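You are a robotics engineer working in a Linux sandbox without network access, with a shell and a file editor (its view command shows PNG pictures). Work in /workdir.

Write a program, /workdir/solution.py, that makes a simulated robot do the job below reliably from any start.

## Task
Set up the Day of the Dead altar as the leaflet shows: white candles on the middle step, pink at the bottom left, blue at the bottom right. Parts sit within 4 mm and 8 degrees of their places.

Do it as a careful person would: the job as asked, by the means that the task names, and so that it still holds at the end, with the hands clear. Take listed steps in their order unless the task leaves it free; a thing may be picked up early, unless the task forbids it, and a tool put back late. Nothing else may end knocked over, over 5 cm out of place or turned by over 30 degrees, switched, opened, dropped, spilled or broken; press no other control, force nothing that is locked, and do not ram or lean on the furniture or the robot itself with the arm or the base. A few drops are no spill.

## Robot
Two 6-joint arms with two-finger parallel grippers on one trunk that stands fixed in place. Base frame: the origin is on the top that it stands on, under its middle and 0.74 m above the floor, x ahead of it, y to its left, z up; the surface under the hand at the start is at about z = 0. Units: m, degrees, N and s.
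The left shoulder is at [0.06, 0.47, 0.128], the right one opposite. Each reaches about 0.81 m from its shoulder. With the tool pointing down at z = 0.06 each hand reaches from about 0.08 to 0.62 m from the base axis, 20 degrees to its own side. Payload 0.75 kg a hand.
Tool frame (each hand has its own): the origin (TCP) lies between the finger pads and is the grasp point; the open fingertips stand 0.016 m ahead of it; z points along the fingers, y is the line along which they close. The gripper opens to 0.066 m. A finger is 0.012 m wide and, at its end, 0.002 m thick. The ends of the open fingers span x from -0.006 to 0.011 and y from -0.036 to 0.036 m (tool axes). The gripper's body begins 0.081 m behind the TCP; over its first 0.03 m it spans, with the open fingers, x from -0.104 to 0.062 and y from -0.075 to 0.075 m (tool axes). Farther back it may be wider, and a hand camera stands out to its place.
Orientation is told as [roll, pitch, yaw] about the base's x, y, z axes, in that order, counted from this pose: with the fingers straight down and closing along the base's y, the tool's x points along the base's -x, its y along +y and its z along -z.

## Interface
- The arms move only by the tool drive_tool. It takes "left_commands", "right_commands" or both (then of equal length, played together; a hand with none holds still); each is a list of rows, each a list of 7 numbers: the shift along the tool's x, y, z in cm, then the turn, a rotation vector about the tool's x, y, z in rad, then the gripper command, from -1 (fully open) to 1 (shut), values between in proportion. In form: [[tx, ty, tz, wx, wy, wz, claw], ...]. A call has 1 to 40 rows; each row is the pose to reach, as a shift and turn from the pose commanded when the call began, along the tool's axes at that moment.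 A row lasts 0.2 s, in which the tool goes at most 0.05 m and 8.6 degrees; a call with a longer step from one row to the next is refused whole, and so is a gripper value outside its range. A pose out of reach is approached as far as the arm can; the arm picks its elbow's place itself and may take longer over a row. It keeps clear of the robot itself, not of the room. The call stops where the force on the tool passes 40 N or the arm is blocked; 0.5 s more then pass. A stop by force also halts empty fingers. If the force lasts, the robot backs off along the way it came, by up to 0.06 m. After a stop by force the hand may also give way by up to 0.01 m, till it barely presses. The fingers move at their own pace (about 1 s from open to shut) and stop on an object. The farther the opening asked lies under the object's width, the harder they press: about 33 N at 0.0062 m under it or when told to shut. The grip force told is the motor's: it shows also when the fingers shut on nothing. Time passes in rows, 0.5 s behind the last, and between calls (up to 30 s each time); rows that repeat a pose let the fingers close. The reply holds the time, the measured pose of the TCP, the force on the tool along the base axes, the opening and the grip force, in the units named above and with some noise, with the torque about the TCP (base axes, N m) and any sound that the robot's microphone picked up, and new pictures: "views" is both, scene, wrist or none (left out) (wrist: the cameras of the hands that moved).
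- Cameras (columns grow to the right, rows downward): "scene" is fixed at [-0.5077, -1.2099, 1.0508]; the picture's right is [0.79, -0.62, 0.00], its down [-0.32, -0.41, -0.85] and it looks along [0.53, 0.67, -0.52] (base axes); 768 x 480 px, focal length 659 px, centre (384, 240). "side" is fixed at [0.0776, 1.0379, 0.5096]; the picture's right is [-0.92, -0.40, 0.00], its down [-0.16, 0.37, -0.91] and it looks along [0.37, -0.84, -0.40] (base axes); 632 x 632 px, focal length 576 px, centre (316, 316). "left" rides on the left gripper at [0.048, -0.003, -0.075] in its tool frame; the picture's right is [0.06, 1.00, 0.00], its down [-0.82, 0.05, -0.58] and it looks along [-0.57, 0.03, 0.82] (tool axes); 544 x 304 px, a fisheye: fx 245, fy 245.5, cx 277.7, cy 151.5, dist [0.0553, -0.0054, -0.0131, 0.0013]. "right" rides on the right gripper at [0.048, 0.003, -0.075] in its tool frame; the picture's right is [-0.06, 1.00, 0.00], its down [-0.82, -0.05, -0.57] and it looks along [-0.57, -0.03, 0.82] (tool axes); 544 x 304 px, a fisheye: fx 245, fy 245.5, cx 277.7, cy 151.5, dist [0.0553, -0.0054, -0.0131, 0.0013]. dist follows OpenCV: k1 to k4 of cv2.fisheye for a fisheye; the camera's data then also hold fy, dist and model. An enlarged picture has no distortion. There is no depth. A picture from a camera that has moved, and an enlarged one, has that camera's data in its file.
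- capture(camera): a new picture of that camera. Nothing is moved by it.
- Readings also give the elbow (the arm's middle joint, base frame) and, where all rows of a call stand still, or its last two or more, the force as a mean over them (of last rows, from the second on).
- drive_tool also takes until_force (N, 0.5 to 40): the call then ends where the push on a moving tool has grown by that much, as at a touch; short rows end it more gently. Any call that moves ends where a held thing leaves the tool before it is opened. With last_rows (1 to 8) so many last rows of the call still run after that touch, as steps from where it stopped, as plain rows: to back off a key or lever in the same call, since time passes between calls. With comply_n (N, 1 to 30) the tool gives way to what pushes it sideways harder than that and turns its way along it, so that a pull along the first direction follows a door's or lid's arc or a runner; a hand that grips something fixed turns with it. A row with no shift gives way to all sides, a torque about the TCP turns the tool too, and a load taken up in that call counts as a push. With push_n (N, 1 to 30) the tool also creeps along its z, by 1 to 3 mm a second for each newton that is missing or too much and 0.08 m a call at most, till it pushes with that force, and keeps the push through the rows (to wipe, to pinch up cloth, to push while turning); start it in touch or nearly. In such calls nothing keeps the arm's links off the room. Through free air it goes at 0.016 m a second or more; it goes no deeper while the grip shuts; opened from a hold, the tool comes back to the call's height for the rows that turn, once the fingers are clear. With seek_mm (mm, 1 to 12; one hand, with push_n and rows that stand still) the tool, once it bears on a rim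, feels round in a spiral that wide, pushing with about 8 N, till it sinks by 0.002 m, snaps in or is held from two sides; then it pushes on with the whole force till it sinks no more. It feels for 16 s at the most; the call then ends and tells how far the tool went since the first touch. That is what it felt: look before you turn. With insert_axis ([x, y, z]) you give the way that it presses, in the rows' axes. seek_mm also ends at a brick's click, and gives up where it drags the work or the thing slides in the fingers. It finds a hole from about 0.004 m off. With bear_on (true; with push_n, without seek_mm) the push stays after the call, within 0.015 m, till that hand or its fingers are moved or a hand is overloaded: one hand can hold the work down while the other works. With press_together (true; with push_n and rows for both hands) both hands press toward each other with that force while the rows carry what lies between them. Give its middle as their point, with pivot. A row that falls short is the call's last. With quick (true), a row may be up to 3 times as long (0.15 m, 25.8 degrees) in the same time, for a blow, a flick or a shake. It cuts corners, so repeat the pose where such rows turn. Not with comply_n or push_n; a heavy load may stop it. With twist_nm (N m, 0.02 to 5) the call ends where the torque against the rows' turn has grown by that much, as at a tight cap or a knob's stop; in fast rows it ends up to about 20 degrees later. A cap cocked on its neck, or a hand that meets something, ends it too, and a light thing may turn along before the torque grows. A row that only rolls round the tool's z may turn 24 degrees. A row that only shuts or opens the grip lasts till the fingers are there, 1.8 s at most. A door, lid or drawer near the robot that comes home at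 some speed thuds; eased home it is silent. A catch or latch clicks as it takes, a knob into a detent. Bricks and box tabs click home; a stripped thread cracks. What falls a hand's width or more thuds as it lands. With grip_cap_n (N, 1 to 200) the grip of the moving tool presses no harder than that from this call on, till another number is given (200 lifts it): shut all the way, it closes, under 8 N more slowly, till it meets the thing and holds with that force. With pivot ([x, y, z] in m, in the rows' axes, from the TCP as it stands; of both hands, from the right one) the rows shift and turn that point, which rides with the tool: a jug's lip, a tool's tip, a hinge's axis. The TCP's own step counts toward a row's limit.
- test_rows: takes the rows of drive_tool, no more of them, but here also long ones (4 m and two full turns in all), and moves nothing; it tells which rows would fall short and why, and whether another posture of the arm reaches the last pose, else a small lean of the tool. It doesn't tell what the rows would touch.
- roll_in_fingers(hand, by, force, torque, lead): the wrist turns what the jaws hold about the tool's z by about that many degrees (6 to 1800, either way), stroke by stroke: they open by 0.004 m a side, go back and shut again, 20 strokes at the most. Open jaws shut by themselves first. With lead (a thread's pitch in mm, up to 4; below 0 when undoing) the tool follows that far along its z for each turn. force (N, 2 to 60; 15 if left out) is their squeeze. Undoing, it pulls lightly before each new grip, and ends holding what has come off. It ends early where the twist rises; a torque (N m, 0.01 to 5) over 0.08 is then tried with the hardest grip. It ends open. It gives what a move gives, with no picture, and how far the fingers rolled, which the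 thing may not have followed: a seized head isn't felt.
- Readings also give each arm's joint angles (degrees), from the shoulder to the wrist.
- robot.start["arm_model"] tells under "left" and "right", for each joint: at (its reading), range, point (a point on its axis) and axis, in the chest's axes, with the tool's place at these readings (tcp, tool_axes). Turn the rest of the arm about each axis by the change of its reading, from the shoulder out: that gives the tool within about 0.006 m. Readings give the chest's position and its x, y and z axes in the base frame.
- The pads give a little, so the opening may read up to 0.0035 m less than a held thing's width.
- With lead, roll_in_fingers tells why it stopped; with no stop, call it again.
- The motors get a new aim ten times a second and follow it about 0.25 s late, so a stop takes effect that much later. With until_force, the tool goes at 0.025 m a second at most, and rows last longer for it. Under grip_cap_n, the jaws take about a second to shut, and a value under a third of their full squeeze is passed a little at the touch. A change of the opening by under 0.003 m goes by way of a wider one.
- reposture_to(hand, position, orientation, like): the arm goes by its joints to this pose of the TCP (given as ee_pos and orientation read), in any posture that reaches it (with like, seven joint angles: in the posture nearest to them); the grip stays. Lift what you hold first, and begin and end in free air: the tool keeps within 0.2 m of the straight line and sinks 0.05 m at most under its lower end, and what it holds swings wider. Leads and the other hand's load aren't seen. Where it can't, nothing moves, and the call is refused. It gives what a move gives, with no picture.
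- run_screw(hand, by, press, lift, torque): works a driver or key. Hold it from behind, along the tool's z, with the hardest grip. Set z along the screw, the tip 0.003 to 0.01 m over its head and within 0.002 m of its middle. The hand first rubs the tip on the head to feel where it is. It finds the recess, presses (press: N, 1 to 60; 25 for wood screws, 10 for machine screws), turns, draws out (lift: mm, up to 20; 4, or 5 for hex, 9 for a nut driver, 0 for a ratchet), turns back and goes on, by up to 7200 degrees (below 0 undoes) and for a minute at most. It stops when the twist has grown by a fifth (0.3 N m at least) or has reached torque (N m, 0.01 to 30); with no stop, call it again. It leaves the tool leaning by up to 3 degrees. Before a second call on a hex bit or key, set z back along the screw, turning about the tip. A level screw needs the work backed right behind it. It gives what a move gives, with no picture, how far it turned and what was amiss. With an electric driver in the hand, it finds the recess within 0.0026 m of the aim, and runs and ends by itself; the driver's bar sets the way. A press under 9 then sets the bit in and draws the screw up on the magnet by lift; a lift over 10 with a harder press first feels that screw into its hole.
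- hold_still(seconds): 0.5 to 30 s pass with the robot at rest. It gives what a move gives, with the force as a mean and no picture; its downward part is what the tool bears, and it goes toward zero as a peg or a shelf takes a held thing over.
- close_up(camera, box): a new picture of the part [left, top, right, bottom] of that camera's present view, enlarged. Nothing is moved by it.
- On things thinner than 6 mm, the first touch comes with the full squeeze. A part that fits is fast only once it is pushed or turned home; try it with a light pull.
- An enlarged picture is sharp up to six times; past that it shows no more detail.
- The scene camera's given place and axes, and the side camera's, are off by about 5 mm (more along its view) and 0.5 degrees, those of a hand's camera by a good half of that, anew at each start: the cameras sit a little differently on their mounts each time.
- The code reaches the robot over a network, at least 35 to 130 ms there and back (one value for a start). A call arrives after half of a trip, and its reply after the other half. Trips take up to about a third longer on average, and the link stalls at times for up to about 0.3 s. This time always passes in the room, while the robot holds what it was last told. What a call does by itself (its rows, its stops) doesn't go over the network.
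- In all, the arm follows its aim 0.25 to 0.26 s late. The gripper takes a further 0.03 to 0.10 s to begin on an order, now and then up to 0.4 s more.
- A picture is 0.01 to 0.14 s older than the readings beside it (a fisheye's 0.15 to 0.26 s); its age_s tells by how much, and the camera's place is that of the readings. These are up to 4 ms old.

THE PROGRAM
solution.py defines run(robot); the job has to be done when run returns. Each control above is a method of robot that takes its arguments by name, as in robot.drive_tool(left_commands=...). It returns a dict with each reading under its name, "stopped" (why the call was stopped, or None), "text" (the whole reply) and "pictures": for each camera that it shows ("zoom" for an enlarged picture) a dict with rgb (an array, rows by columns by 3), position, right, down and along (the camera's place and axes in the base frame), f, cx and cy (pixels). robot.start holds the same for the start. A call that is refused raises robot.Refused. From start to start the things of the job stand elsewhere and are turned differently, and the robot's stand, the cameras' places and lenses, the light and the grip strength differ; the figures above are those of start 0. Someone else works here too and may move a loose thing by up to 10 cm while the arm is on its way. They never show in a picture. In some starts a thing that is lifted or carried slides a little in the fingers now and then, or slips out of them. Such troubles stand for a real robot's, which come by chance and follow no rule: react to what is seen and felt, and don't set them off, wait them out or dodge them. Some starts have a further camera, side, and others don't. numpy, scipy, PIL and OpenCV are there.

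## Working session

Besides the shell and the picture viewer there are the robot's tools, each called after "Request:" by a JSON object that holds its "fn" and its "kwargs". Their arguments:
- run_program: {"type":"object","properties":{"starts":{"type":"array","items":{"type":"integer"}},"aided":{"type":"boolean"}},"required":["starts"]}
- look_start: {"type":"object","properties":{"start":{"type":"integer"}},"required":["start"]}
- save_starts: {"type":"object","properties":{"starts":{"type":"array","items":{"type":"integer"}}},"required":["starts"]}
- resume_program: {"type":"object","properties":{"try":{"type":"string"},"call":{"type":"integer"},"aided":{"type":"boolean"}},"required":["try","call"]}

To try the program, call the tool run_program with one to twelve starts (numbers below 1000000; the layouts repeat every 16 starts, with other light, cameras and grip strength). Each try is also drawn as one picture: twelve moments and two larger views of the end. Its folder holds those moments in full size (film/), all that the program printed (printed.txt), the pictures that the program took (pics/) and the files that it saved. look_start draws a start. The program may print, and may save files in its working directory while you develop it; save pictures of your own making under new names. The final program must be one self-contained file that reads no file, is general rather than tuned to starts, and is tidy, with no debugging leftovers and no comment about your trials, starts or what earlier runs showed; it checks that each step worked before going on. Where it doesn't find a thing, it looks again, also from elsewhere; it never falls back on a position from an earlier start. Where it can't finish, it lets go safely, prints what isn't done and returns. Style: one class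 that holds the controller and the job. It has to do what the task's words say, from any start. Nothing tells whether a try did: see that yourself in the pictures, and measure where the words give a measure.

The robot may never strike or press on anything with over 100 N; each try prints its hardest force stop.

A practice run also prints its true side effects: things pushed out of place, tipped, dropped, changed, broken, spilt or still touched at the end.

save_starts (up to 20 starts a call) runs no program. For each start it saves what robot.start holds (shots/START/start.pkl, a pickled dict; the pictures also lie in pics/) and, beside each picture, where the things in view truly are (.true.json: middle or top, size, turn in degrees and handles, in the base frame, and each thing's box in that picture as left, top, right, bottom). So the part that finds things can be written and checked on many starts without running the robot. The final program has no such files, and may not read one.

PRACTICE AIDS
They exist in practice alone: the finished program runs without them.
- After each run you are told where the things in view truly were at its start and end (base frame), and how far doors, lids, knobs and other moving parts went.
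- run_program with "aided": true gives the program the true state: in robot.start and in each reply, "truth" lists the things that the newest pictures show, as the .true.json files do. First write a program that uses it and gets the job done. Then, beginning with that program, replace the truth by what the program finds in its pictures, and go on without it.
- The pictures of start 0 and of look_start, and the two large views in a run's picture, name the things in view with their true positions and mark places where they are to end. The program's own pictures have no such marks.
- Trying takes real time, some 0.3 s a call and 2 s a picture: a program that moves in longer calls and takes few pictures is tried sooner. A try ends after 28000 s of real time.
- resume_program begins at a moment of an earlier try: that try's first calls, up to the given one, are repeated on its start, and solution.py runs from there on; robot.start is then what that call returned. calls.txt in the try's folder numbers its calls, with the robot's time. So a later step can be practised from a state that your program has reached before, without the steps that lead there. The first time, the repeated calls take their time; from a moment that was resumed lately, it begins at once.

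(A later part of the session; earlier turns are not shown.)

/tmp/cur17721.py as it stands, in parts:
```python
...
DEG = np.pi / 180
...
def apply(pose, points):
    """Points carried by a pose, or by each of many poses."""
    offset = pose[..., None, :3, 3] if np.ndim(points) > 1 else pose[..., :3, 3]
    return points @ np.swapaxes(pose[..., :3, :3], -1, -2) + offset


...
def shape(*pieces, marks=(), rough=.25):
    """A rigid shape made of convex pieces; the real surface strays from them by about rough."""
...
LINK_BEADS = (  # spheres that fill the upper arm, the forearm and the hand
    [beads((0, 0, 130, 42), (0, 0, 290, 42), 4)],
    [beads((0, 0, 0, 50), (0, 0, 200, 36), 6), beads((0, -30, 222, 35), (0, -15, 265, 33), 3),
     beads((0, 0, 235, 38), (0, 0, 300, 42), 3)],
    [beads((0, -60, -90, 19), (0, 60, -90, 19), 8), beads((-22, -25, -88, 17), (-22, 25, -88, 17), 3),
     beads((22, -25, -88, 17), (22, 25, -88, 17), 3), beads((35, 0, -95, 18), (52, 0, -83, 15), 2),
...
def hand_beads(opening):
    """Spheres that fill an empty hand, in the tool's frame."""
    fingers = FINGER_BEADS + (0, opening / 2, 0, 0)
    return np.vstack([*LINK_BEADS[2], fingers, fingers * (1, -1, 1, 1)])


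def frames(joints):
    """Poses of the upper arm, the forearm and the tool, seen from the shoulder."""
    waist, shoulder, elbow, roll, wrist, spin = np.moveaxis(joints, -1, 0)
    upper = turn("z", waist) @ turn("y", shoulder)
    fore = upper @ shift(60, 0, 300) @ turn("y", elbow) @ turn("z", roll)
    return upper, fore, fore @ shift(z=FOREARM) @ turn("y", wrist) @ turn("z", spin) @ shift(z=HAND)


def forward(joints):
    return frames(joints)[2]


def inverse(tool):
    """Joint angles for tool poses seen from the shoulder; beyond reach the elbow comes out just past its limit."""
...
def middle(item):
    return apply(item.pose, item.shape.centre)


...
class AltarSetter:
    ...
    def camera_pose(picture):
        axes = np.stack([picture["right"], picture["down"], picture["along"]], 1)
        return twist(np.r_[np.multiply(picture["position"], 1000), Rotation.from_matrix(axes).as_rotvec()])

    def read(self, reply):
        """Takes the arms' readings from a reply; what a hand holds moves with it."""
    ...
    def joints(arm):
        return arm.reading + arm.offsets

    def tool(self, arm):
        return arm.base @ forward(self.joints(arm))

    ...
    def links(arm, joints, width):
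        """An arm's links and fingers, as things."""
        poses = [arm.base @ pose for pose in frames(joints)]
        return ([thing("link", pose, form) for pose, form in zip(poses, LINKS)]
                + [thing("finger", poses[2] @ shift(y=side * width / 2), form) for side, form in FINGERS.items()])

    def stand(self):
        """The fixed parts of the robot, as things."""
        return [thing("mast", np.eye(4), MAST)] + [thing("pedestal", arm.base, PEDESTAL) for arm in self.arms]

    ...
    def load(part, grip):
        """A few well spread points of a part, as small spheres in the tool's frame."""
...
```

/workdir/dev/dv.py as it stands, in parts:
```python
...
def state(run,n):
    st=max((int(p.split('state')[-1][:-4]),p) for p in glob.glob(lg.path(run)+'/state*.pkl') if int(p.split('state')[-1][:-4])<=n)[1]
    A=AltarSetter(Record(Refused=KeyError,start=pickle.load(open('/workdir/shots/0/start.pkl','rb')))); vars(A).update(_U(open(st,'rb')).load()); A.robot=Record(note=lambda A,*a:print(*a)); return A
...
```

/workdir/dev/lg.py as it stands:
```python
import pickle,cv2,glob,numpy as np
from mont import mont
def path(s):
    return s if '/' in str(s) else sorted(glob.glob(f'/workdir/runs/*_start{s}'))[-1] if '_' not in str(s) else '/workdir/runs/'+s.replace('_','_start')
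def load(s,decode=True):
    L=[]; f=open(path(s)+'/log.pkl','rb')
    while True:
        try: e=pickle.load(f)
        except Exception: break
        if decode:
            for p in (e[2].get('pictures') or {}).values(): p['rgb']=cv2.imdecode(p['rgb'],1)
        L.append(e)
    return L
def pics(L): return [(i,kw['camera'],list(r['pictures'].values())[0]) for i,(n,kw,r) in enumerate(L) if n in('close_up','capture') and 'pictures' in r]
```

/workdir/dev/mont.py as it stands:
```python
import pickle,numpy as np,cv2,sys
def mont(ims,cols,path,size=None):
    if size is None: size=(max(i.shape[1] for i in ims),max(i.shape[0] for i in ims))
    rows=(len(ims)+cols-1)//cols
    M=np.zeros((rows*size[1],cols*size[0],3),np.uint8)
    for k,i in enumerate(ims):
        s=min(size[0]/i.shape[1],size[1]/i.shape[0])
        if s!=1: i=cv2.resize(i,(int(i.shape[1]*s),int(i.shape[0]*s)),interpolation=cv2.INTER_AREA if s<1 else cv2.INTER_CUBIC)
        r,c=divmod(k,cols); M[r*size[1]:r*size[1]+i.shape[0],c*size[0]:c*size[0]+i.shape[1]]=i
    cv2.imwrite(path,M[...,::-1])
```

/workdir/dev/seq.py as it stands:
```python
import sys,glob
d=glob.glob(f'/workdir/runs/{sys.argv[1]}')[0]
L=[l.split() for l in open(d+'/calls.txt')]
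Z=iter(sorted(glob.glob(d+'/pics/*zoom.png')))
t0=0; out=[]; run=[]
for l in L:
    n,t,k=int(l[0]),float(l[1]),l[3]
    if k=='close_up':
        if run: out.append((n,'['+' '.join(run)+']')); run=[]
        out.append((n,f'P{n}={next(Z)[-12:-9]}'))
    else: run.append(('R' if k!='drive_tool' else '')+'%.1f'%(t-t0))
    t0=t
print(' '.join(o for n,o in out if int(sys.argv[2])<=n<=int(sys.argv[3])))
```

View /tmp/end3.png

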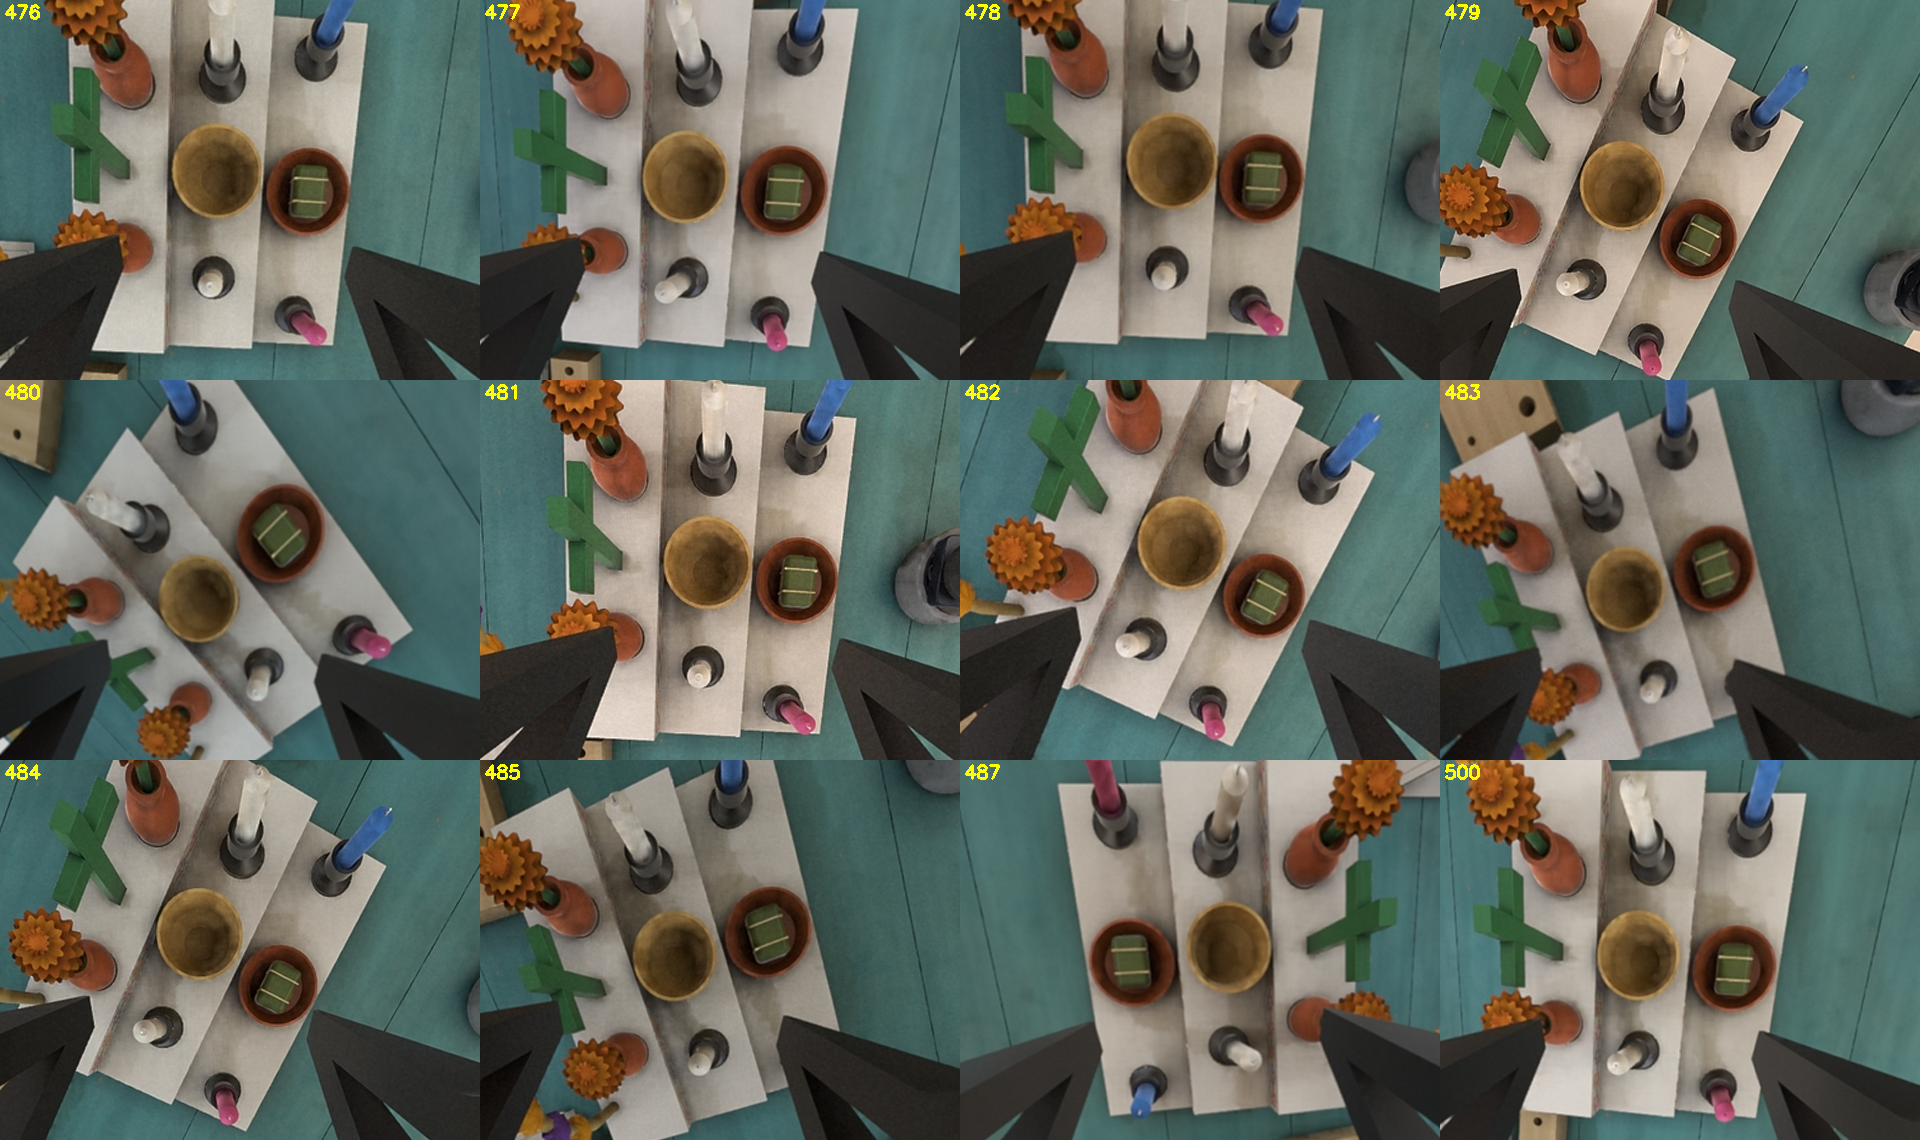

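```bash
cd /workdir/dev; cat ../runs/053_start481/printed.txt; ls ../runs/053_start481/pics | tail; ls ../runs/052_start481/pics | head -5; python - '052_start481' 190 215 < seq.py; cat pm.py; cat build.sh; cat tail.py | head -120
```

```text
time: 521.9
left_ee_pos: [0.2689, 0.0165, 0.1443]
left_orientation: [-8.6, 13.4, -82.8]
left_wrist_force: [-2.3, 3.8, -2.4]
left_wrist_torque: [-0.13, -0.04, -0.03]
left_width: 0.0659
left_grasp_force: 0.0
left_joint angles: [63.8, 45.2, 0.0, 37.3, 4.1, 112.9, -17.0]
left_elbow: [0.1731, 0.2421, 0.297]
right_ee_pos: [0.3224, -0.1571, 0.2153]
right_orientation: [-63.6, 7.0, -171.1]
right_wrist_force: [0.0, -0.1, -0.4]
right_wrist_torque: [-0.08, -0.08, -0.11]
right_width: 0.0659
right_grasp_force: 0.1
right_joint angles: [25.7, -4.0, 0.0, 119.3, 72.5, 61.9, 156.0]
right_elbow: [0.0949, -0.4529, 0.4311]
left joints allow a turn about the tool's z of: [150.0, -190.0]
stops so far: 1, the hardest at 40 N
stopped in row 7 (left hand): the force on the tool passed its limit at 40 N (the readings are from after the stop); the commanded pose is now the measured one
242_zoom.json
242_zoom.png
243_scene.json
243_scene.png
244_right.json
244_right.png
245_side.json
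245_side.png
000_left.json
000_left.png
000_right.json
000_right.png
000_scene.json
[3.6 2.0 4.1 9.7 1.2] P191=227 P192=228 [5.3 2.8 1.0 0.9 1.0 1.0 1.9 2.0 3.6] P202=238 P203=239 [3.4 R0.8 8.6 1.2 R0.7 6.8 R0.8 5.2] P212=249 [4.8] P214=251
import cv2,numpy as np,sys
T=[]
for a in sys.argv[1:]:
    if not a.isdigit(): d=a; continue
    im=cv2.imread(f'/workdir/runs/{d}/pics/{int(a):03d}_zoom.png'); h,w=im.shape[:2]; s=min(470/w,470/h); im=cv2.resize(im,None,fx=s,fy=s,interpolation=cv2.INTER_AREA)
    t=np.zeros((470,470,3),'u1'); t[:im.shape[0],:im.shape[1]]=im[:470,:470]; cv2.putText(t,d[-3:]+':'+a,(5,22),0,.7,(0,255,255),2); T.append(t)
while len(T)%4: T.append(T[0]*0)
cv2.imwrite('/tmp/pm.png',np.vstack([np.hstack(T[i:i+4]) for i in range(0,len(T),4)]))
cd /workdir/dev; cat src/p*.py tail.py > ../solution.py; echo "_RESUME = '$1'; _DROPS = ${DROPS:-0}; _HOOK = '''$2
'''" >> ../solution.py; python -m py_compile ../solution.py


import pickle as _pickle, time as _time, traceback as _tb, os as _os
np.set_printoptions(precision=2, suppress=True, linewidth=220)


class _Pickler(_pickle.Pickler):
    def persistent_id(self, o):
        if isinstance(o, Record):
            for k, v in SHAPES.items():
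                if v is o: return k


class _Unpickler(_pickle.Unpickler):
    def persistent_load(self, k): return SHAPES[k]


class _Proxy:
    def __init__(self, robot):
        self._r = robot; self.Refused = robot.Refused; self.start = robot.start; self.t = 0; self.notes = open('notes.txt', 'w'); self.snaps = open('snap.pkl', 'wb')
        self._f = open('log.pkl', 'wb'); self._put('start', {}, robot.start); self.fuse = 1e9; self.rng = np.random.default_rng(sum(int(p['rgb'].sum()) for p in (robot.start.get('pictures') or {}).values())); self.n = 0; self.truth = robot.start.get('truth')

    def _put(self, name, kw, reply):
        r = dict(reply)
        if r.get('pictures'):
            r['pictures'] = {k: dict(p, rgb=cv2.imencode('.jpg', np.ascontiguousarray(p['rgb']), [cv2.IMWRITE_JPEG_QUALITY, 97, cv2.IMWRITE_JPEG_SAMPLING_FACTOR, cv2.IMWRITE_JPEG_SAMPLING_FACTOR_444])[1]) for k, p in r['pictures'].items()}
        _pickle.dump((name, kw, r), self._f); self._f.flush()

    def note(self, A, *a):
        words = []; views = part = None; self.A = A
        if a[0] == '  width':
            self.fuse = self.rng.integers(10, 45) if self.rng.random() < _DROPS and not any(arm.held for arm in A.arms) else 1e9
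        if a[0] == '  measure': self.fuse = 1e9
        for x in a:
            if isinstance(x, list) and x and hasattr(x[0], 'rgb'): views = x
            elif isinstance(x, Record): part = x
            else: words.append('%.2f' % x if isinstance(x, float) else str(x))
        print(self.n, '%.0f' % self.t, *words, file=self.notes, flush=True)
        slim = lambda V, keep: [Record(**{**vars(v), 'robot': None, 'depths': {}, **({} if keep else {'rgb': None})}) for v in V]
        if views:
            arms = [{k: v for k, v in vars(arm).items() if k != 'sightings'} for arm in A.arms]
            _Pickler(self.snaps).dump(dict(n=self.n, words=words, views=slim(views, 0), part=part, things=A.things, arms=arms, altar=A.altar, table=A.table)); self.snaps.flush()
        if a[0] == 'CHECKPOINT':
            with open('state%d.pkl' % self.n, 'wb') as f:
                _Pickler(f).dump({**vars(A), 'robot': None, 'troubles': (RuntimeError, LookupError, ValueError), 'views': [], 'cameras': {k: Record(**{**vars(c), 'lens': dict(c.lens, rgb=c.lens['rgb'][..., :0])}) for k, c in A.cameras.items()}})

    def __getattr__(self, name):
        def call(**kw):
            cut = False
            if name == 'drive_tool' and self.fuse < 1e3:
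                for arm in self.A.arms:
                    rows = kw.get(arm.name + '_commands')
                    if arm.held and rows:
                        if self.fuse < len(rows):
                            rows = rows[:min(self.fuse + 1, 32)]; cut = True; print(self.n, 'INJECT', arm.held.kind, file=self.notes)
                            kw[arm.name + '_commands'] = rows + [rows[-1][:6] + [-1]] * 4 + [rows[-1]] * 4; self.fuse = 1e9
                        self.fuse -= len(rows)
            try:
                r = getattr(self._r, name)(**kw)
                if cut: r['stopped'] = 'the held thing left the tool'
            except self.Refused as e:
                self._put(name, kw, {'refused': str(e)}); self.n += 1
                raise
            self._put(name, kw, r); self.n += 1; self.t = r.get('time', self.t)
            head = r['text'].split('\n')[0]
            if name == 'drive_tool' and (not head.startswith('time') or 'sound' in r['text']): print(self.n, '  !!', r['text'].split('time:')[0][:300].strip(), [l for l in r['text'].split('\n') if 'sound' in l], file=self.notes)
            return r
        return call


def run(robot):
    t = _time.time(); cv2.setNumThreads(1); proxy = _Proxy(robot)
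    try:
        if _RESUME:
            A = AltarSetter.__new__(AltarSetter); vars(A).update(_Unpickler(open(_RESUME, 'rb')).load()); A.robot = proxy; A.troubles += (robot.Refused,)
            exec(_HOOK, {**globals(), 'A': A})
            A.carry_on()
        else:
            AltarSetter(proxy).work()
    except Exception:
        print(_tb.format_exc()); print('CRASH', _tb.format_exc(), file=proxy.notes, flush=True)
    print('real %.0f cpu %.0f' % (_time.time() - t, _time.process_time()))
```

```bash
cd /workdir/dev; cat endxy.py; sh build.sh
```

```text
from dv import *
import json
FC=[(230,70),(130,20),(230,70),(180,120),(230,120),(180,120),(180,120),(230,-30),(80,120),(230,70),(230,-30),(230,70),(230,20),(230,120),(180,20),(230,70)]
_G=[]
for k,b,p,_ in LEAFLET: _G.append((np.eye(4) if b is None else _G[b])@shift(*p))
DRESSED=shape(*SHAPES['altar'].pieces,*[solid(apply(g,pc.corners),pc.colour) for l,g in zip(LEAFLET[1:16],_G[1:]) for pc in SHAPES[l[0]].pieces],rough=.8)
for d in sorted(glob.glob(f'/workdir/runs/{sys.argv[1]}_start*')):
    s=int(d.split('start')[1])
    A=AltarSetter(Record(Refused=KeyError,start=pickle.load(open(f'/workdir/shots/{s%16}/start.pkl','rb'))))
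    A.altar=thing('altar',shift(*FC[s%16])); G=[]
    for k,b,p,_ in LEAFLET: G.append((A.altar.pose if b is None else G[b])@shift(*p))
    parts=[thing(l[0],g) for l,g in zip(LEAFLET,G)]; A.things=[A.altar]+parts; V=[]; Q=[]
    for p in sorted(glob.glob(d+'/pics/*zoom.png'))[-3:-2]:
        j=json.load(open(p[:-3]+'json'))
        v=Record(camera='left',rgb=cv2.GaussianBlur(np.ascontiguousarray(cv2.imread(p)[...,::-1]),(0,0),.6),focal=j['f'],centre=np.array([j['cx'],j['cy']])-.5,pose=A.camera_pose(j),depths={})
        tool=v.pose@inv(A.arms[int(FC[s%16][1]<0)].mount); v.robot=[thing('finger',tool@shift(y=sd*33),f) for sd,f in FINGERS.items()]
        L=log_colour(v.rgb[::8,::8]).reshape(-1,3); L=L[np.ptp(L,axis=1)<.25]; L=L[L.sum(1).argsort()]
        v.white=A.cameras['left'].white=np.median(L[-len(L)//3:],0).astype('f4')
        # the whole dressed altar as one target for the coarse registration
        best=None
        for k in range(10):
            D=thing('dressed',A.altar.pose,DRESSED); D.pose=search([v],D,scatter(D,64,4,range(-8,9,2)),7)
            pv=shift(*middle(D)); rg=np.random.default_rng(k)
            if k: D.pose=pv@twist(rg.normal(size=6)*np.r_[4,4,8,2*DEG,2*DEG,DEG])@inv(pv)@D.pose
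            for sp,bl in (((8,8,12,3,3,3),6),((4,4,6,1.5,1.5,1.5),4),((2,2,3,1,1,1),2.5)):
                D.pose=search([v],D,jiggle(D,sp,pv),bl)
            fit([v],D,[],(20,20,20,5,5,5),(10,8,6,4,3,2),pv)
            al=thing('altar',D.pose)
            for re in ((4,2,1),(3,2,1)):
                mv=al.pose@inv(A.altar.pose)
                q=fit([v],al,[thing(t.kind,mv@t.pose) for t in parts],(12,12,12,2,2,2),re,v.pose)[0]
            if best is None or q>best[0]: best=q,al.pose
            if q>.88: break
        Q.append(round(best[0],2)); c=A.altar.pose@inv(best[1]); v.pose=c@v.pose
        for t in v.robot: t.pose=c@t.pose
        v.depths={}; A.balance(v)
        if best[0]>.85: V.append(v)
    O={}
    for i in (17,16,7):
        t,g=parts[i],G[i]
        if i==17: t.pose=shift(z=.5)@t.pose
        q=fit(V,t,A.others(t),(4,4,.1,.2,.2,6),(6,3,1.5,1),shift(*middle(t)))[0]
        O[t.kind]=(middle(t)-apply(g,t.shape.centre))[:2],np.degrees(untwist(inv(g)@t.pose)[5]),q
    print(s,'tamal %.1f mm (from plate %.1f) %.1f deg | plate %.1f |'%(norm(O['tamal'][0]),norm(O['tamal'][0]-O['plate'][0]),O['tamal'][1],norm(O['plate'][0])),O['tamal'][0].round(1),O['plate'][0].round(1),'bowl at',middle(parts[7])[:2].round(1),flush=True)
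```

Request:
{"fn": "run_program", "kwargs": {"starts": [481]}}

```text
start 481: the program ran to its end; ended at 1010 s after 414 calls; force stops 0; side effects: none; picture: runs/054_start481/film.png
truly, at the start (base frame, m): wooden cross middle [0.377, -0.361, 0.084], turned -103.0 degrees; clay candlestick middle [0.108, 0.091, 0.022], turned 124.0 degrees; altar candle middle [0.32, -0.271, 0.052], turned -103.0 degrees; clay candlestick middle [0.22, 0.5, 0.022], turned -151.0 degrees; altar candle middle [0.298, -0.369, 0.052], turned -103.0 degrees; clay candlestick middle [0.193, 0.366, 0.022], turned 25.0 degrees; altar candle middle [0.287, -0.418, 0.052], turned -103.0 degrees; clay candlestick middle [0.131, 0.267, 0.022], turned -70.0 degrees; altar candle middle [0.309, -0.32, 0.052], turned -103.0 degrees; bud vase middle [0.041, 0.214, 0.029], turned -98.0 degrees; paper marigold middle [0.51, -0.081, 0.014], turned 84.0 degrees; bud vase middle [0.299, 0.456, 0.029], turned -33.0 degrees; paper marigold middle [0.197, -0.186, 0.027], turned 140.0 degrees; cane arch middle [0.412, 0.345, 0.117], turned -89.0 degrees; vine ring middle [0.309, 0.297, 0.008], turned 109.0 degrees; gourd bowl middle [0.179, -0.329, 0.021], turned 28.0 degrees
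truly, at the end (base frame, m): wooden cross middle [0.36, 0.02, 0.136], turned -89.0 degrees; clay candlestick middle [0.276, -0.075, 0.081], turned -178.0 degrees; altar candle middle [0.276, 0.115, 0.127], turned -103.0 degrees; clay candlestick middle [0.181, -0.115, 0.049], turned -17.0 degrees; altar candle middle [0.276, -0.074, 0.127], turned -91.0 degrees; clay candlestick middle [0.18, 0.154, 0.049], turned -21.0 degrees; altar candle middle [0.18, 0.155, 0.095], turned -137.0 degrees; clay candlestick middle [0.276, 0.115, 0.081], turned -133.0 degrees; altar candle middle [0.181, -0.114, 0.095], turned -53.0 degrees; bud vase middle [0.352, -0.05, 0.12], turned 178.0 degrees; paper marigold middle [0.352, -0.05, 0.157], turned 81.0 degrees; bud vase middle [0.353, 0.09, 0.12], turned 72.0 degrees; paper marigold middle [0.352, 0.091, 0.157], turned -66.0 degrees; cane arch middle [0.39, 0.02, 0.169], turned -90.0 degrees; vine ring middle [0.276, 0.019, 0.067], turned -42.0 degrees; gourd bowl middle [0.276, 0.019, 0.088], turned 134.0 degrees
The altar is set up.
real 766 cpu 135
```

```bash
cd /workdir/dev; cp final_v6.py ../solution.py; grep -n "move ring" -A22 ../runs/054_start481/notes.txt | cut -c1-220; cat dv.py; cat ../runs/052_start481/pics/238_zoom.json; echo; cat ../runs/052_start481/pics/239_zoom.json; ls ../runs/054_start481
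```

```text
174:190 464 move ring left -23.81 [312.58 296.13   9.01] to [277.12  19.11  59.  ] tilt 10.00 open 28
175-193 476   presence ('ring', 0.92) ('tamal', nan) ('candlestick', nan)
176-193 476   before grasp 0.97 [ 0.21 -0.13  0.02] [-0.  0. -0.] [0.97] ring
177-193 476    credit 0.97 ring
178-194 479   at grasp [-0.56 -1.25  0.99 -0.01  0.04  0.49]
179-195 481   width 11.20 12
180-199 495    register left 0.67 [ 0.19  0.3  -0.61  0.1  -0.09  0.09]
181-200 495    register right 0.75 [ 0.11  0.47 -0.06 -0.01  0.03 -0.1 ]
182-200 495   measure 0.79 [-1.01  0.29  0.19 -0.31  1.31 -0.06] [0.79 0.83 0.79 0.82]
183-201 498    land [-0.15 -0.88] [-6.87]
184-202 499    land [ 0.05 -0.82] [-5.88]
185-203 500    land [ 0.09 -0.82] [-4.87]
186-204 501    land [ 0.09 -0.81] [-4.77]
187-205 502    land [-0.1  -0.45] [-4.81]
188-206 504   dipped -1.34 [ 0.54 -0.98  1.66]
189-209 510    register left 0.76 [-0.09  0.24 -0.36  0.14  0.02  0.03]
190-210 510    register right 0.71 [ 0.1   0.61  0.23  0.01  0.05 -0.04]
191-210 510   placed 0.89 [ 0.4  -1.45  0.88] [-0.16  0.36  0.  ] [0.89] ring
192-210 510    credit 0.89 ring
193-210 510 CHECKPOINT
194-210 510 move bowl right -13.40 [ 179.3  -329.11   20.69] to [277.12  19.11  67.  ] tilt 7.00 open 22
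195-213 519   presence ('pink candle', nan) ('blue candle', 0.75) ('white candle', nan) ('white candle', 0.78) ('plate', 1.0) ('bowl', 0.85)
196-213 519   before grasp 1.00 [0.23 0.03 0.22] [-0.04 -0.02  0.  ] [1.] bowl
import glob,time,sys,os
os.environ.setdefault('OMP_NUM_THREADS','1'); os.environ.setdefault('OPENBLAS_NUM_THREADS','1')
_src=''.join(open(f).read() for f in sorted(glob.glob('/workdir/dev/src/p*.py')))
_fn='/tmp/cur%d.py'%os.getpid(); open(_fn,'w').write(_src)
exec(compile(_src,_fn,'exec'))
import pickle
import lg
from mont import mont
np.set_printoptions(precision=2,suppress=True,linewidth=220)
cv2.setNumThreads(1)
TRUTH=pickle.load(open('/workdir/dev/truth.pkl','rb'))
def draw(view,things,only=None,z=1):
    im=cv2.resize(view.rgb,None,fx=z,fy=z,interpolation=cv2.INTER_CUBIC)
    for t in only or things:
        for u in (outline(view,t,[o for o in things if o is not t])[1]+.5)*z: im[int(u[1]),int(u[0])]=(255,0,0) if t.kind not in('vase','plate') else (255,255,0)
    return im
def frames_of(s):
    L=lg.load(s); A=AltarSetter(Record(Refused=KeyError,start=L[0][2])); out=[]
    for n,kw,r in L[1:]:
        if 'left_ee_pos' in r: last=r
        if n in('close_up','capture'): out.append((kw['camera'],list(r['pictures'].values())[0],last))
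    return A,out
def cal(s):
    pose,arms,cams,V=pickle.load(open(f'/tmp/cal{s}.pkl','rb'))
    A=AltarSetter(Record(Refused=KeyError,start=pickle.load(open(f'/workdir/shots/{int(s)%16}/start.pkl','rb'))))
    for a,b in zip(A.arms,arms): vars(a).update(vars(b))
    for k in cams: vars(A.cameras[k]).update(vars(cams[k]))
    A.altar=thing('altar',pose); A.things=[A.altar]
    for v in V.values(): A.aim_view(v); A.balance(v)
    A.views=[V[i] for i in sorted(V)]
    return A
NM={'wooden cross':'cross','clay candlestick':'candlestick','altar candle':'candle','bud vase':'vase','paper marigold':'marigold','cane arch':'arch','vine ring':'ring','gourd bowl':'bowl','clay saucer':'plate'}
def world(s):
    A=cal(s); A.find_table(A.views); A.things+=[thing(k,p) for k,p in pickle.load(open(f'/tmp/things{s}.pkl','rb'))[1:]]
    return A
def label(v,things,robot,A,D):
    px=lattice(v,4); d=rays(v,px.reshape(-1,2)); e=v.pose[:3,3]; lab=np.where(A.on_table(floor_spots(v,d),20),0,999); dep=np.full(len(d),np.inf); names={0:('table',0)}
    for i,t in enumerate(things+robot):
        z,c=cast([t],e,d); m=z<dep; dep[m]=z[m]; lab[m]=(i+1)*20+c[m]
        if t.kind not in('link','finger','mast','pedestal'):
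            for k in set(c[m]): names[(i+1)*20+k]=(t.kind,int(k))
    lab=lab.reshape(px.shape[:2]).astype('f4'); ok=cv2.morphologyEx(lab,cv2.MORPH_GRADIENT,cv2.getStructuringElement(cv2.MORPH_CROSS,(3,3)))==0
    T=(log_colour(sample(v.rgb,px))-v.white)@TONES
    for k,n in names.items():
        x=T[ok&(lab==k)]; D.setdefault(n,[]).append(x[np.random.permutation(len(x))[:150]])
def gmm(x,k):
    x=x[np.random.permutation(len(x))[:8000]]; o=np.array_split(x[x[:,0].argsort()],k); m=np.array([np.median(a,0) for a in o]); s=np.array([a.std(0) for a in o]); w=np.ones(k)/k
    for _ in range(40):
        d=(((x[:,None]-m)/s)**2).sum(2); p=w*(1+d/8)**-5.5/s.prod(1); r=p/(p.sum(1,keepdims=True)+.5); u=r*11/(8+d); w=r.sum(0)/r.sum()
        m=u.T@x/u.sum(0)[:,None]; s=np.sqrt((u[...,None]*(x[:,None]-m)**2).sum(0)/r.sum(0)[:,None])
    return ' | '.join('%.2f %s %s'%a for a in zip(w,m,s))
def show_colours(D):
    ims=[]
    for n,x in sorted(D.items(),key=lambda a:a[0][1]):
        x=np.vstack(x)
        if len(x)<30: continue
        print(n,len(x),gmm(x,2)); im=np.full((200,400,3),255,'u1'); im[100]=200; im[:,100]=200; im[:,200]=0; im[:,300]=200; im[-1]=0; im[:,-1]=0
        c=np.clip(np.exp(x@inv(TONES)+5.4)-10,0,255)
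        im[np.clip(100-x[:,2]*80,0,199).astype(int),np.clip(100+x[:,1]*100,0,199).astype(int)]=c
        im[np.clip(20-x[:,0]*60,0,199).astype(int),np.clip(300+(x[:,2] if n[1] in(1,2,5,6,7) else x[:,1])*100,200,399).astype(int)]=c
        cv2.putText(im,str(n),(2,12),0,.45,(0,0,0)); ims.append(im)
    mont(ims,4,'/tmp/a.png')
def crop(view,item,things,size=500,pad=1.15,box=None,over=True):
    px=project(view,apply(item.pose,item.shape.corners if box is None else box))[0]; c=(px.min(0)+px.max(0))/2; h=(px.max(0)-px.min(0)).max()/2*pad; z=size/2/h
    M=np.array([[z,0,size/2-z*c[0]],[0,z,size/2-z*c[1]]]); im=cv2.warpAffine(view.rgb,M,(size,size),flags=cv2.INTER_CUBIC)
    if over:
        for u in outline(view,item,[o for o in things if o is not item])[1]@M[:,:2].T+M[:,2]: cv2.circle(im,tuple(int(round(a)) for a in u),1,(255,0,255) if item.kind not in('vase','plate','pink candle') else (255,255,0),-1)
    return im
def true_things(s):
    out=[]
    for t in TRUTH[int(s)%16]:
        k=NM[t['name']]; out.append((k,np.array(t['centre'])*1000))
    return out
def at(A,c,r=70,n=3,size=400):
    it=thing('x',shift(*c),shape(solid(ball(0,r),WHITE))); ims=[]
    for v in A.best_views(A.views,thing('x',shift(*c),SHAPES['vase']))[::-1][:n]:
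        px=project(v,apply(it.pose,it.shape.corners))[0]; c0=(px.min(0)+px.max(0))/2; h=(px.max(0)-px.min(0)).max()/2; z=size/2/h
        M=np.array([[z,0,size/2-z*c0[0]],[0,z,size/2-z*c0[1]]]); im=cv2.warpAffine(v.rgb,M,(size,size),flags=cv2.INTER_CUBIC)
        for t in A.things:
            for u in outline(v,t,A.others(t))[1]@M[:,:2].T+M[:,2]: cv2.circle(im,tuple(int(round(a)) for a in u),1,(255,0,255),-1)
        ims.append(im)
    return ims+[np.zeros((size,size,3),'u1')]*(n-len(ims))
class _U(pickle.Unpickler):
    def persistent_load(self,k): return SHAPES[k]
def snaps(run):
    f=open(lg.path(run)+'/snap.pkl','rb'); S=[]
    while True:
        try: S.append(_U(f).load())
        except EOFError: return S
_logs={}
def revive(run,S):
    if run not in _logs: _logs.clear(); _logs[run]=lg.load(run,False)
    L=_logs[run]; A=AltarSetter(Record(Refused=KeyError,start=pickle.load(open('/workdir/shots/0/start.pkl','rb'))))
    for a,b in zip(A.arms,S['arms']): vars(a).update(b)
    A.things,A.altar,A.table,A.floor=S['things'],S['altar'],S['table'],0
    for v in S['views']:
        v.rgb=cv2.GaussianBlur(cv2.imdecode(list(L[v.n][2]['pictures'].values())[0]['rgb'],1),(0,0),.6); p=v.pose; A.aim_view(v); v.pose=p
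    return A,S['views'],S['part']
def snap(run,n,k=-1): return revive(run,[S for S in snaps(run) if S['n']==n][k])
PAINT=np.array([(0,110,110),(255,255,255),(220,200,170),(60,60,60),(200,80,40),(220,190,60),(150,110,70),(255,140,0),(0,190,0),(120,140,40),(255,80,170),(40,100,255),(150,50,200),(200,200,200),(30,30,30)])
def classes(v):
    P=np.stack([share(v,v.rgb,c)*(1 if c not in(WAX,WHITE) else .8) for c in range(15)],-1)
    im=PAINT[P.argmax(2)].astype('u1'); im[P.max(2)<.3]=(255,0,0); return im
def survey(run):
    L=lg.load(run,False); st=sorted(glob.glob(lg.path(run)+'/state*.pkl'),key=lambda p:int(p.split('state')[-1][:-4]))[0]; N=int(st.split('state')[-1][:-4])
    A=AltarSetter.__new__(AltarSetter); vars(A).update(_U(open(st,'rb')).load()); A.robot=Record(); A.views=[]; A.found=A.things; A.things=[A.altar]; A.table=Record(pose=shift(*MIDDLE), half=np.array([380, 580]))
    for n,kw,r in L[1:N+1]:
        if 'left_ee_pos' in r: A.read(r)
        if n=='close_up':
            p=r['pictures']['zoom']; A.views.append(A.make_view(kw['camera'],dict(p,rgb=cv2.imdecode(p['rgb'],1))))
    return A
def state(run,n):
    st=max((int(p.split('state')[-1][:-4]),p) for p in glob.glob(lg.path(run)+'/state*.pkl') if int(p.split('state')[-1][:-4])<=n)[1]
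    A=AltarSetter(Record(Refused=KeyError,start=pickle.load(open('/workdir/shots/0/start.pkl','rb')))); vars(A).update(_U(open(st,'rb')).load()); A.robot=Record(note=lambda A,*a:print(*a)); return A
def explain(A,arm,part,tools,opening,rise,n=3):
    T=tools.reshape(-1,4,4); J=A.reach(arm,A.stages(part,T,rise))[0]; ob=A.obstacles(ignored=[part])
    sp=np.minimum(J-JOINT_LOW,JOINT_HIGH-J)/DEG; ok=sp.min((0,2))>-3; T,J,sp=T[ok],J[:,ok],sp[:,ok]
    if not len(T): return print(arm.name,'unreachable')
    C=np.array([A.clearance(arm,j,ob,hand_beads(opening),ROOMY,close=True) for j in J])
    for i in np.argsort(-np.minimum(sp.min((0,2)),C.min(0)))[:n]: print(arm.name,opening,'at',T[i,:3,3].round(),'z',T[i,:3,2],'y',T[i,:3,1],'spare',sp[:,i].min(0).round(),'clear',C[:,i].round())
Refused=KeyError
def replay(run,a,b):
    """state at checkpoint <= b, with the views taken in calls a..b"""
    if run not in _logs: _logs.clear(); _logs[run]=lg.load(run,False)
    L=_logs[run]; A=state(run,b); V=[]; A.robot=Record(); keep=[(x.reading,x.width) for x in A.arms]
    for i,(n,kw,r) in enumerate(L[:b+1]):
        if i<a-6: continue
        if 'left_ee_pos' in r: A.read(r)
        if n=='close_up' and i>=a:
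            p=r['pictures']['zoom']; V.append(A.make_view(kw['camera'],dict(p,rgb=cv2.imdecode(p['rgb'],1))))
    return A,V
def around_point(A,v,c,r=100,size=400):
    it=thing('x',shift(*c),shape(solid(ball(0,r),WHITE))); px=project(v,apply(it.pose,it.shape.corners))[0]; c0=(px.min(0)+px.max(0))/2; h=(px.max(0)-px.min(0)).max()/2; z=size/2/h
    M=np.array([[z,0,size/2-z*c0[0]],[0,z,size/2-z*c0[1]]]); im=cv2.warpAffine(v.rgb,M,(size,size),flags=cv2.INTER_CUBIC)
    for t in A.things:
        if norm(middle(t)-c)<r and t.kind!='altar':
            for u in outline(v,t,A.others(t))[1]@M[:,:2].T+M[:,2]: cv2.circle(im,tuple(int(round(a)) for a in u),0,(255,0,0),-1)
    return im
def layout(k):
    for d in sorted(glob.glob('/workdir/runs/0*_start*'))[::-1]:
        if int(d.split('start')[-1])%16==k:
            ns=sorted(int(p.split('state')[-1][:-4]) for p in glob.glob(d+'/state*.pkl'))
            if ns and 40<ns[0]<130:
                A=state(os.path.basename(d).replace('start',''),ns[0]); A.robot=Record(); A.whim=0; A.floor=0; return A
{"position": [0.259, 0.0372, 0.2355], "right": [0.924, 0.3786, -0.0531], "down": [0.3745, -0.8684, 0.3252], "along": [0.077, -0.3204, -0.9441], "f": 268.2, "cx": 272.3, "cy": 386.1, "age_s": 0.192}
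{"position": [0.3769, -0.219, 0.2526], "right": [0.1019, -0.4235, -0.9002], "down": [-0.7676, -0.609, 0.1996], "along": [-0.6328, 0.6706, -0.3872], "f": 431.0, "cx": 272.3, "cy": 435.2, "age_s": 0.201}calls.txt
film
film.png
log.pkl
notes.txt
pics
printed.txt
snap.pkl
solution.py
state107.pkl
state128.pkl
state151.pkl
state171.pkl
state190.pkl
state210.pkl
state225.pkl
state241.pkl
state260.pkl
state276.pkl
state296.pkl
state316.pkl
state332.pkl
state348.pkl
state364.pkl
state384.pkl
state402.pkl
state59.pkl
state86.pkl
```

```bash
cd /workdir/dev; python - 052_start481 227 228 238 239 053_start481 242 < pm.py
```

```text
(no output)
```

View /tmp/pm.png

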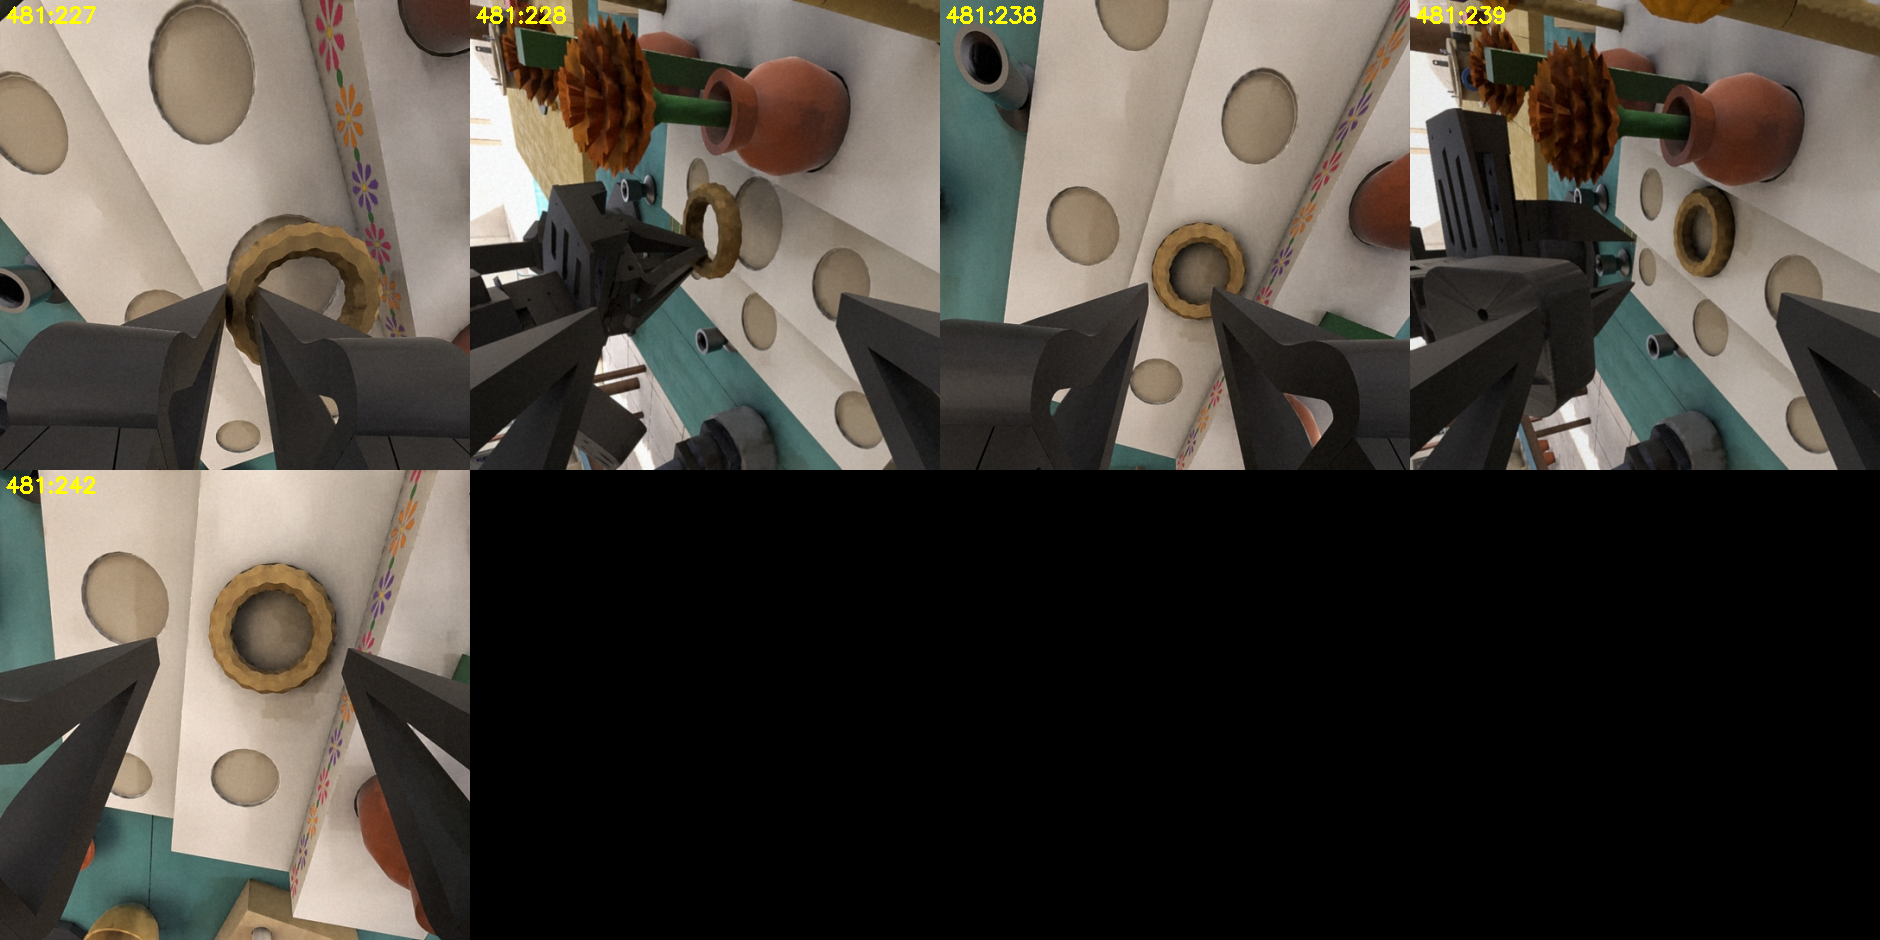

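```bash
cd /workdir/dev; cat > z1.py <<'EOF'
from dv import *
import json
A=state('054_481',210); L,R=A.arms
def gaps(tag):
    j=A.joints(L); groups=[np.vstack(r) for r in LINK_BEADS[:2]]+[hand_beads(L.width)]
    C=np.vstack([apply(L.base@p,g[:,:3]) for p,g in zip(frames(j),groups)]); B=np.vstack(groups)
    print(tag,'tool',A.tool(L)[:3,3],'z',A.tool(L)[:3,2],'y',A.tool(L)[:3,1], 'joints',j/DEG)
    for t in A.things+A.links(R,A.joints(R),66)+A.stand()[:1]:
        d=cKDTree(apply(t.pose,t.shape.skin)).query(C)[0]-B[:,3]
        if d.min()<45: print('  ',t.kind,middle(t).round(),'gap %.1f'%d.min(),'bead',B[d.argmin()],'at',C[d.argmin()].round())
rep={'left_ee_pos':[0.2689,0.0165,0.1443],'left_orientation':[-8.6,13.4,-82.8],'left_width':.066,'right_ee_pos':[0.3224,-0.1571,0.2153],'right_orientation':[-63.6,7.0,-171.1],'right_width':.066}
gaps('debug run')
A.read(rep); gaps('after stop'); after=L.reading
j=json.load(open('../runs/052_start481/pics/238_zoom.json'))
k=json.load(open('../runs/053_start481/pics/242_zoom.json')); print(k)
m=inv(L.shoulder@forward(L.reading))@A.camera_pose(k)
L.reading=inverse(inv(L.shoulder)@A.camera_pose(j)@inv(m)); L.width=28; gaps('before'); before=L.reading
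L.width=66
for s in (.5,1.3,1.6,2): L.reading=before+s*(after-before); gaps('s=%.1f'%s)
EOF
python z1.py
```

```text
debug run tool [268.03  -8.04 157.46] z [ 0.15  0.02 -0.99] y [-0.01 -1.   -0.02] joints [-69.51  32.35  56.15   8.22  89.48 111.03]
after stop tool [269.97   8.77 140.25] z [-0.1   0.22 -0.97] y [ 0.99  0.11 -0.07] joints [-65.43  45.    37.61   0.1  111.19  18.55]
   altar [270.  19.  47.] gap 34.3 bead [-1.  34.5 14.5  1.5] at [303.  15. 123.]
   arch [391.  19. 168.] gap 43.4 bead [  0.  60. -90.  19.] at [338.  -5. 223.]
   cross [362.  19. 135.] gap 7.2 bead [  0.  60. -90.  19.] at [338.  -5. 223.]
   vase [354. -51. 120.] gap 39.9 bead [-16.  45. -48.   8.] at [321. -12. 180.]
   marigold [354. -51. 156.] gap 18.0 bead [  0.  60. -90.  19.] at [338.  -5. 223.]
   finger [ 313. -159.  262.] gap -2.7 bead [ -92.    0. -115.   29.] at [ 290. -106.  230.]
{'position': [0.2729, 0.0459, 0.2292], 'right': [0.9679, 0.2146, -0.1311], 'down': [0.248, -0.9002, 0.358], 'along': [-0.0412, -0.379, -0.9245], 'f': 334.8, 'cx': 285.2, 'cy': 270.7, 'age_s': 0.197}
before tool [265.61   5.03 145.32] z [-0.07  0.25 -0.97] y [0.96 0.29 0.  ] joints [-66.66  47.46  32.2    1.79 115.06   7.35]
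   cross [362.  19. 135.] gap 15.8 bead [  0.  60. -90.  19.] at [330.  -0. 232.]
   marigold [354. -51. 156.] gap 26.5 bead [-22.  25. -88.  17.] at [302. -30. 225.]
   finger [ 313. -159.  262.] gap -10.0 bead [ -92.    0. -115.   29.] at [ 299. -109.  232.]
s=0.5 tool [267.9    6.77 142.81] z [-0.09  0.24 -0.97] y [ 0.98  0.2  -0.04] joints [-66.04  46.23  34.9    0.94 113.13  12.95]
   altar [270.  19.  47.] gap 38.8 bead [-1.  34.5 14.5  1.5] at [301.  16. 127.]
   cross [362.  19. 135.] gap 10.9 bead [  0.  60. -90.  19.] at [334.  -3. 228.]
   vase [354. -51. 120.] gap 43.9 bead [-13.86  43.5  -39.07   7.07] at [316.  -7. 176.]
   marigold [354. -51. 156.] gap 23.3 bead [  0.  60. -90.  19.] at [334.  -3. 228.]
   finger [ 313. -159.  262.] gap -7.2 bead [ -92.    0. -115.   29.] at [ 295. -108.  231.]
s=1.3 tool [271.11  10.09 138.69] z [-0.1   0.22 -0.97] y [ 0.99  0.06 -0.09] joints [-65.06  44.26  39.24  -0.41 110.03  21.91]
   altar [270.  19.  47.] gap 31.8 bead [-1.  34.5 14.5  1.5] at [304.  14. 121.]
   arch [391.  19. 168.] gap 42.6 bead [  0.  60. -90.  19.] at [340.  -6. 220.]
   cross [362.  19. 135.] gap 5.7 bead [  0.  60. -90.  19.] at [340.  -6. 220.]
   vase [354. -51. 120.] gap 37.7 bead [-16.  45. -48.   8.] at [321. -13. 178.]
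   ring [278.  18.  68.] gap 44.6 bead [-1.  34.5 14.5  1.5] at [304.  14. 121.]
   marigold [354. -51. 156.] gap 15.2 bead [  0.  60. -90.  19.] at [340.  -6. 220.]
   finger [ 313. -159.  262.] gap 0.5 bead [ -92.    0. -115.   29.] at [ 287. -104.  230.]
s=1.6 tool [272.17  11.5  137.11] z [-0.11  0.21 -0.97] y [ 0.99  0.01 -0.11] joints [-64.69  43.52  40.86  -0.92 108.87  25.27]
   altar [270.  19.  47.] gap 29.5 bead [-1.  34.5 14.5  1.5] at [305.  14. 119.]
   arch [391.  19. 168.] gap 42.1 bead [  0.  60. -90.  19.] at [342.  -7. 218.]
   cross [362.  19. 135.] gap 4.7 bead [  0.  60. -90.  19.] at [342.  -7. 218.]
   vase [354. -51. 120.] gap 35.7 bead [-16.  45. -48.   8.] at [322. -14. 175.]
   ring [278.  18.  68.] gap 42.4 bead [-1.  34.5 14.5  1.5] at [305.  14. 119.]
   marigold [354. -51. 156.] gap 12.7 bead [  0.  60. -90.  19.] at [342.  -7. 218.]
   finger [ 313. -159.  262.] gap 4.1 bead [ -92.    0. -115.   29.] at [ 284. -102.  230.]
s=2.0 tool [273.46  13.52 134.98] z [-0.12  0.2  -0.97] y [ 0.99 -0.06 -0.13] joints [-64.2   42.54  43.03  -1.59 107.32  29.75]
   altar [270.  19.  47.] gap 26.5 bead [-1.  34.5 14.5  1.5] at [306.  13. 116.]
   arch [391.  19. 168.] gap 42.0 bead [  0.  60. -90.  19.] at [344.  -8. 214.]
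   cross [362.  19. 135.] gap 3.8 bead [  0.  60. -90.  19.] at [344.  -8. 214.]
   vase [354. -51. 120.] gap 33.5 bead [-16.  45. -48.   8.] at [322. -14. 173.]
   ring [278.  18.  68.] gap 39.6 bead [-1.  34.5 14.5  1.5] at [306.  13. 116.]
   marigold [354. -51. 156.] gap 9.7 bead [  0.  60. -90.  19.] at [344.  -8. 214.]
   finger [ 313. -159.  262.] gap 9.4 bead [ -92.    0. -115.   29.] at [280. -99. 230.]
```

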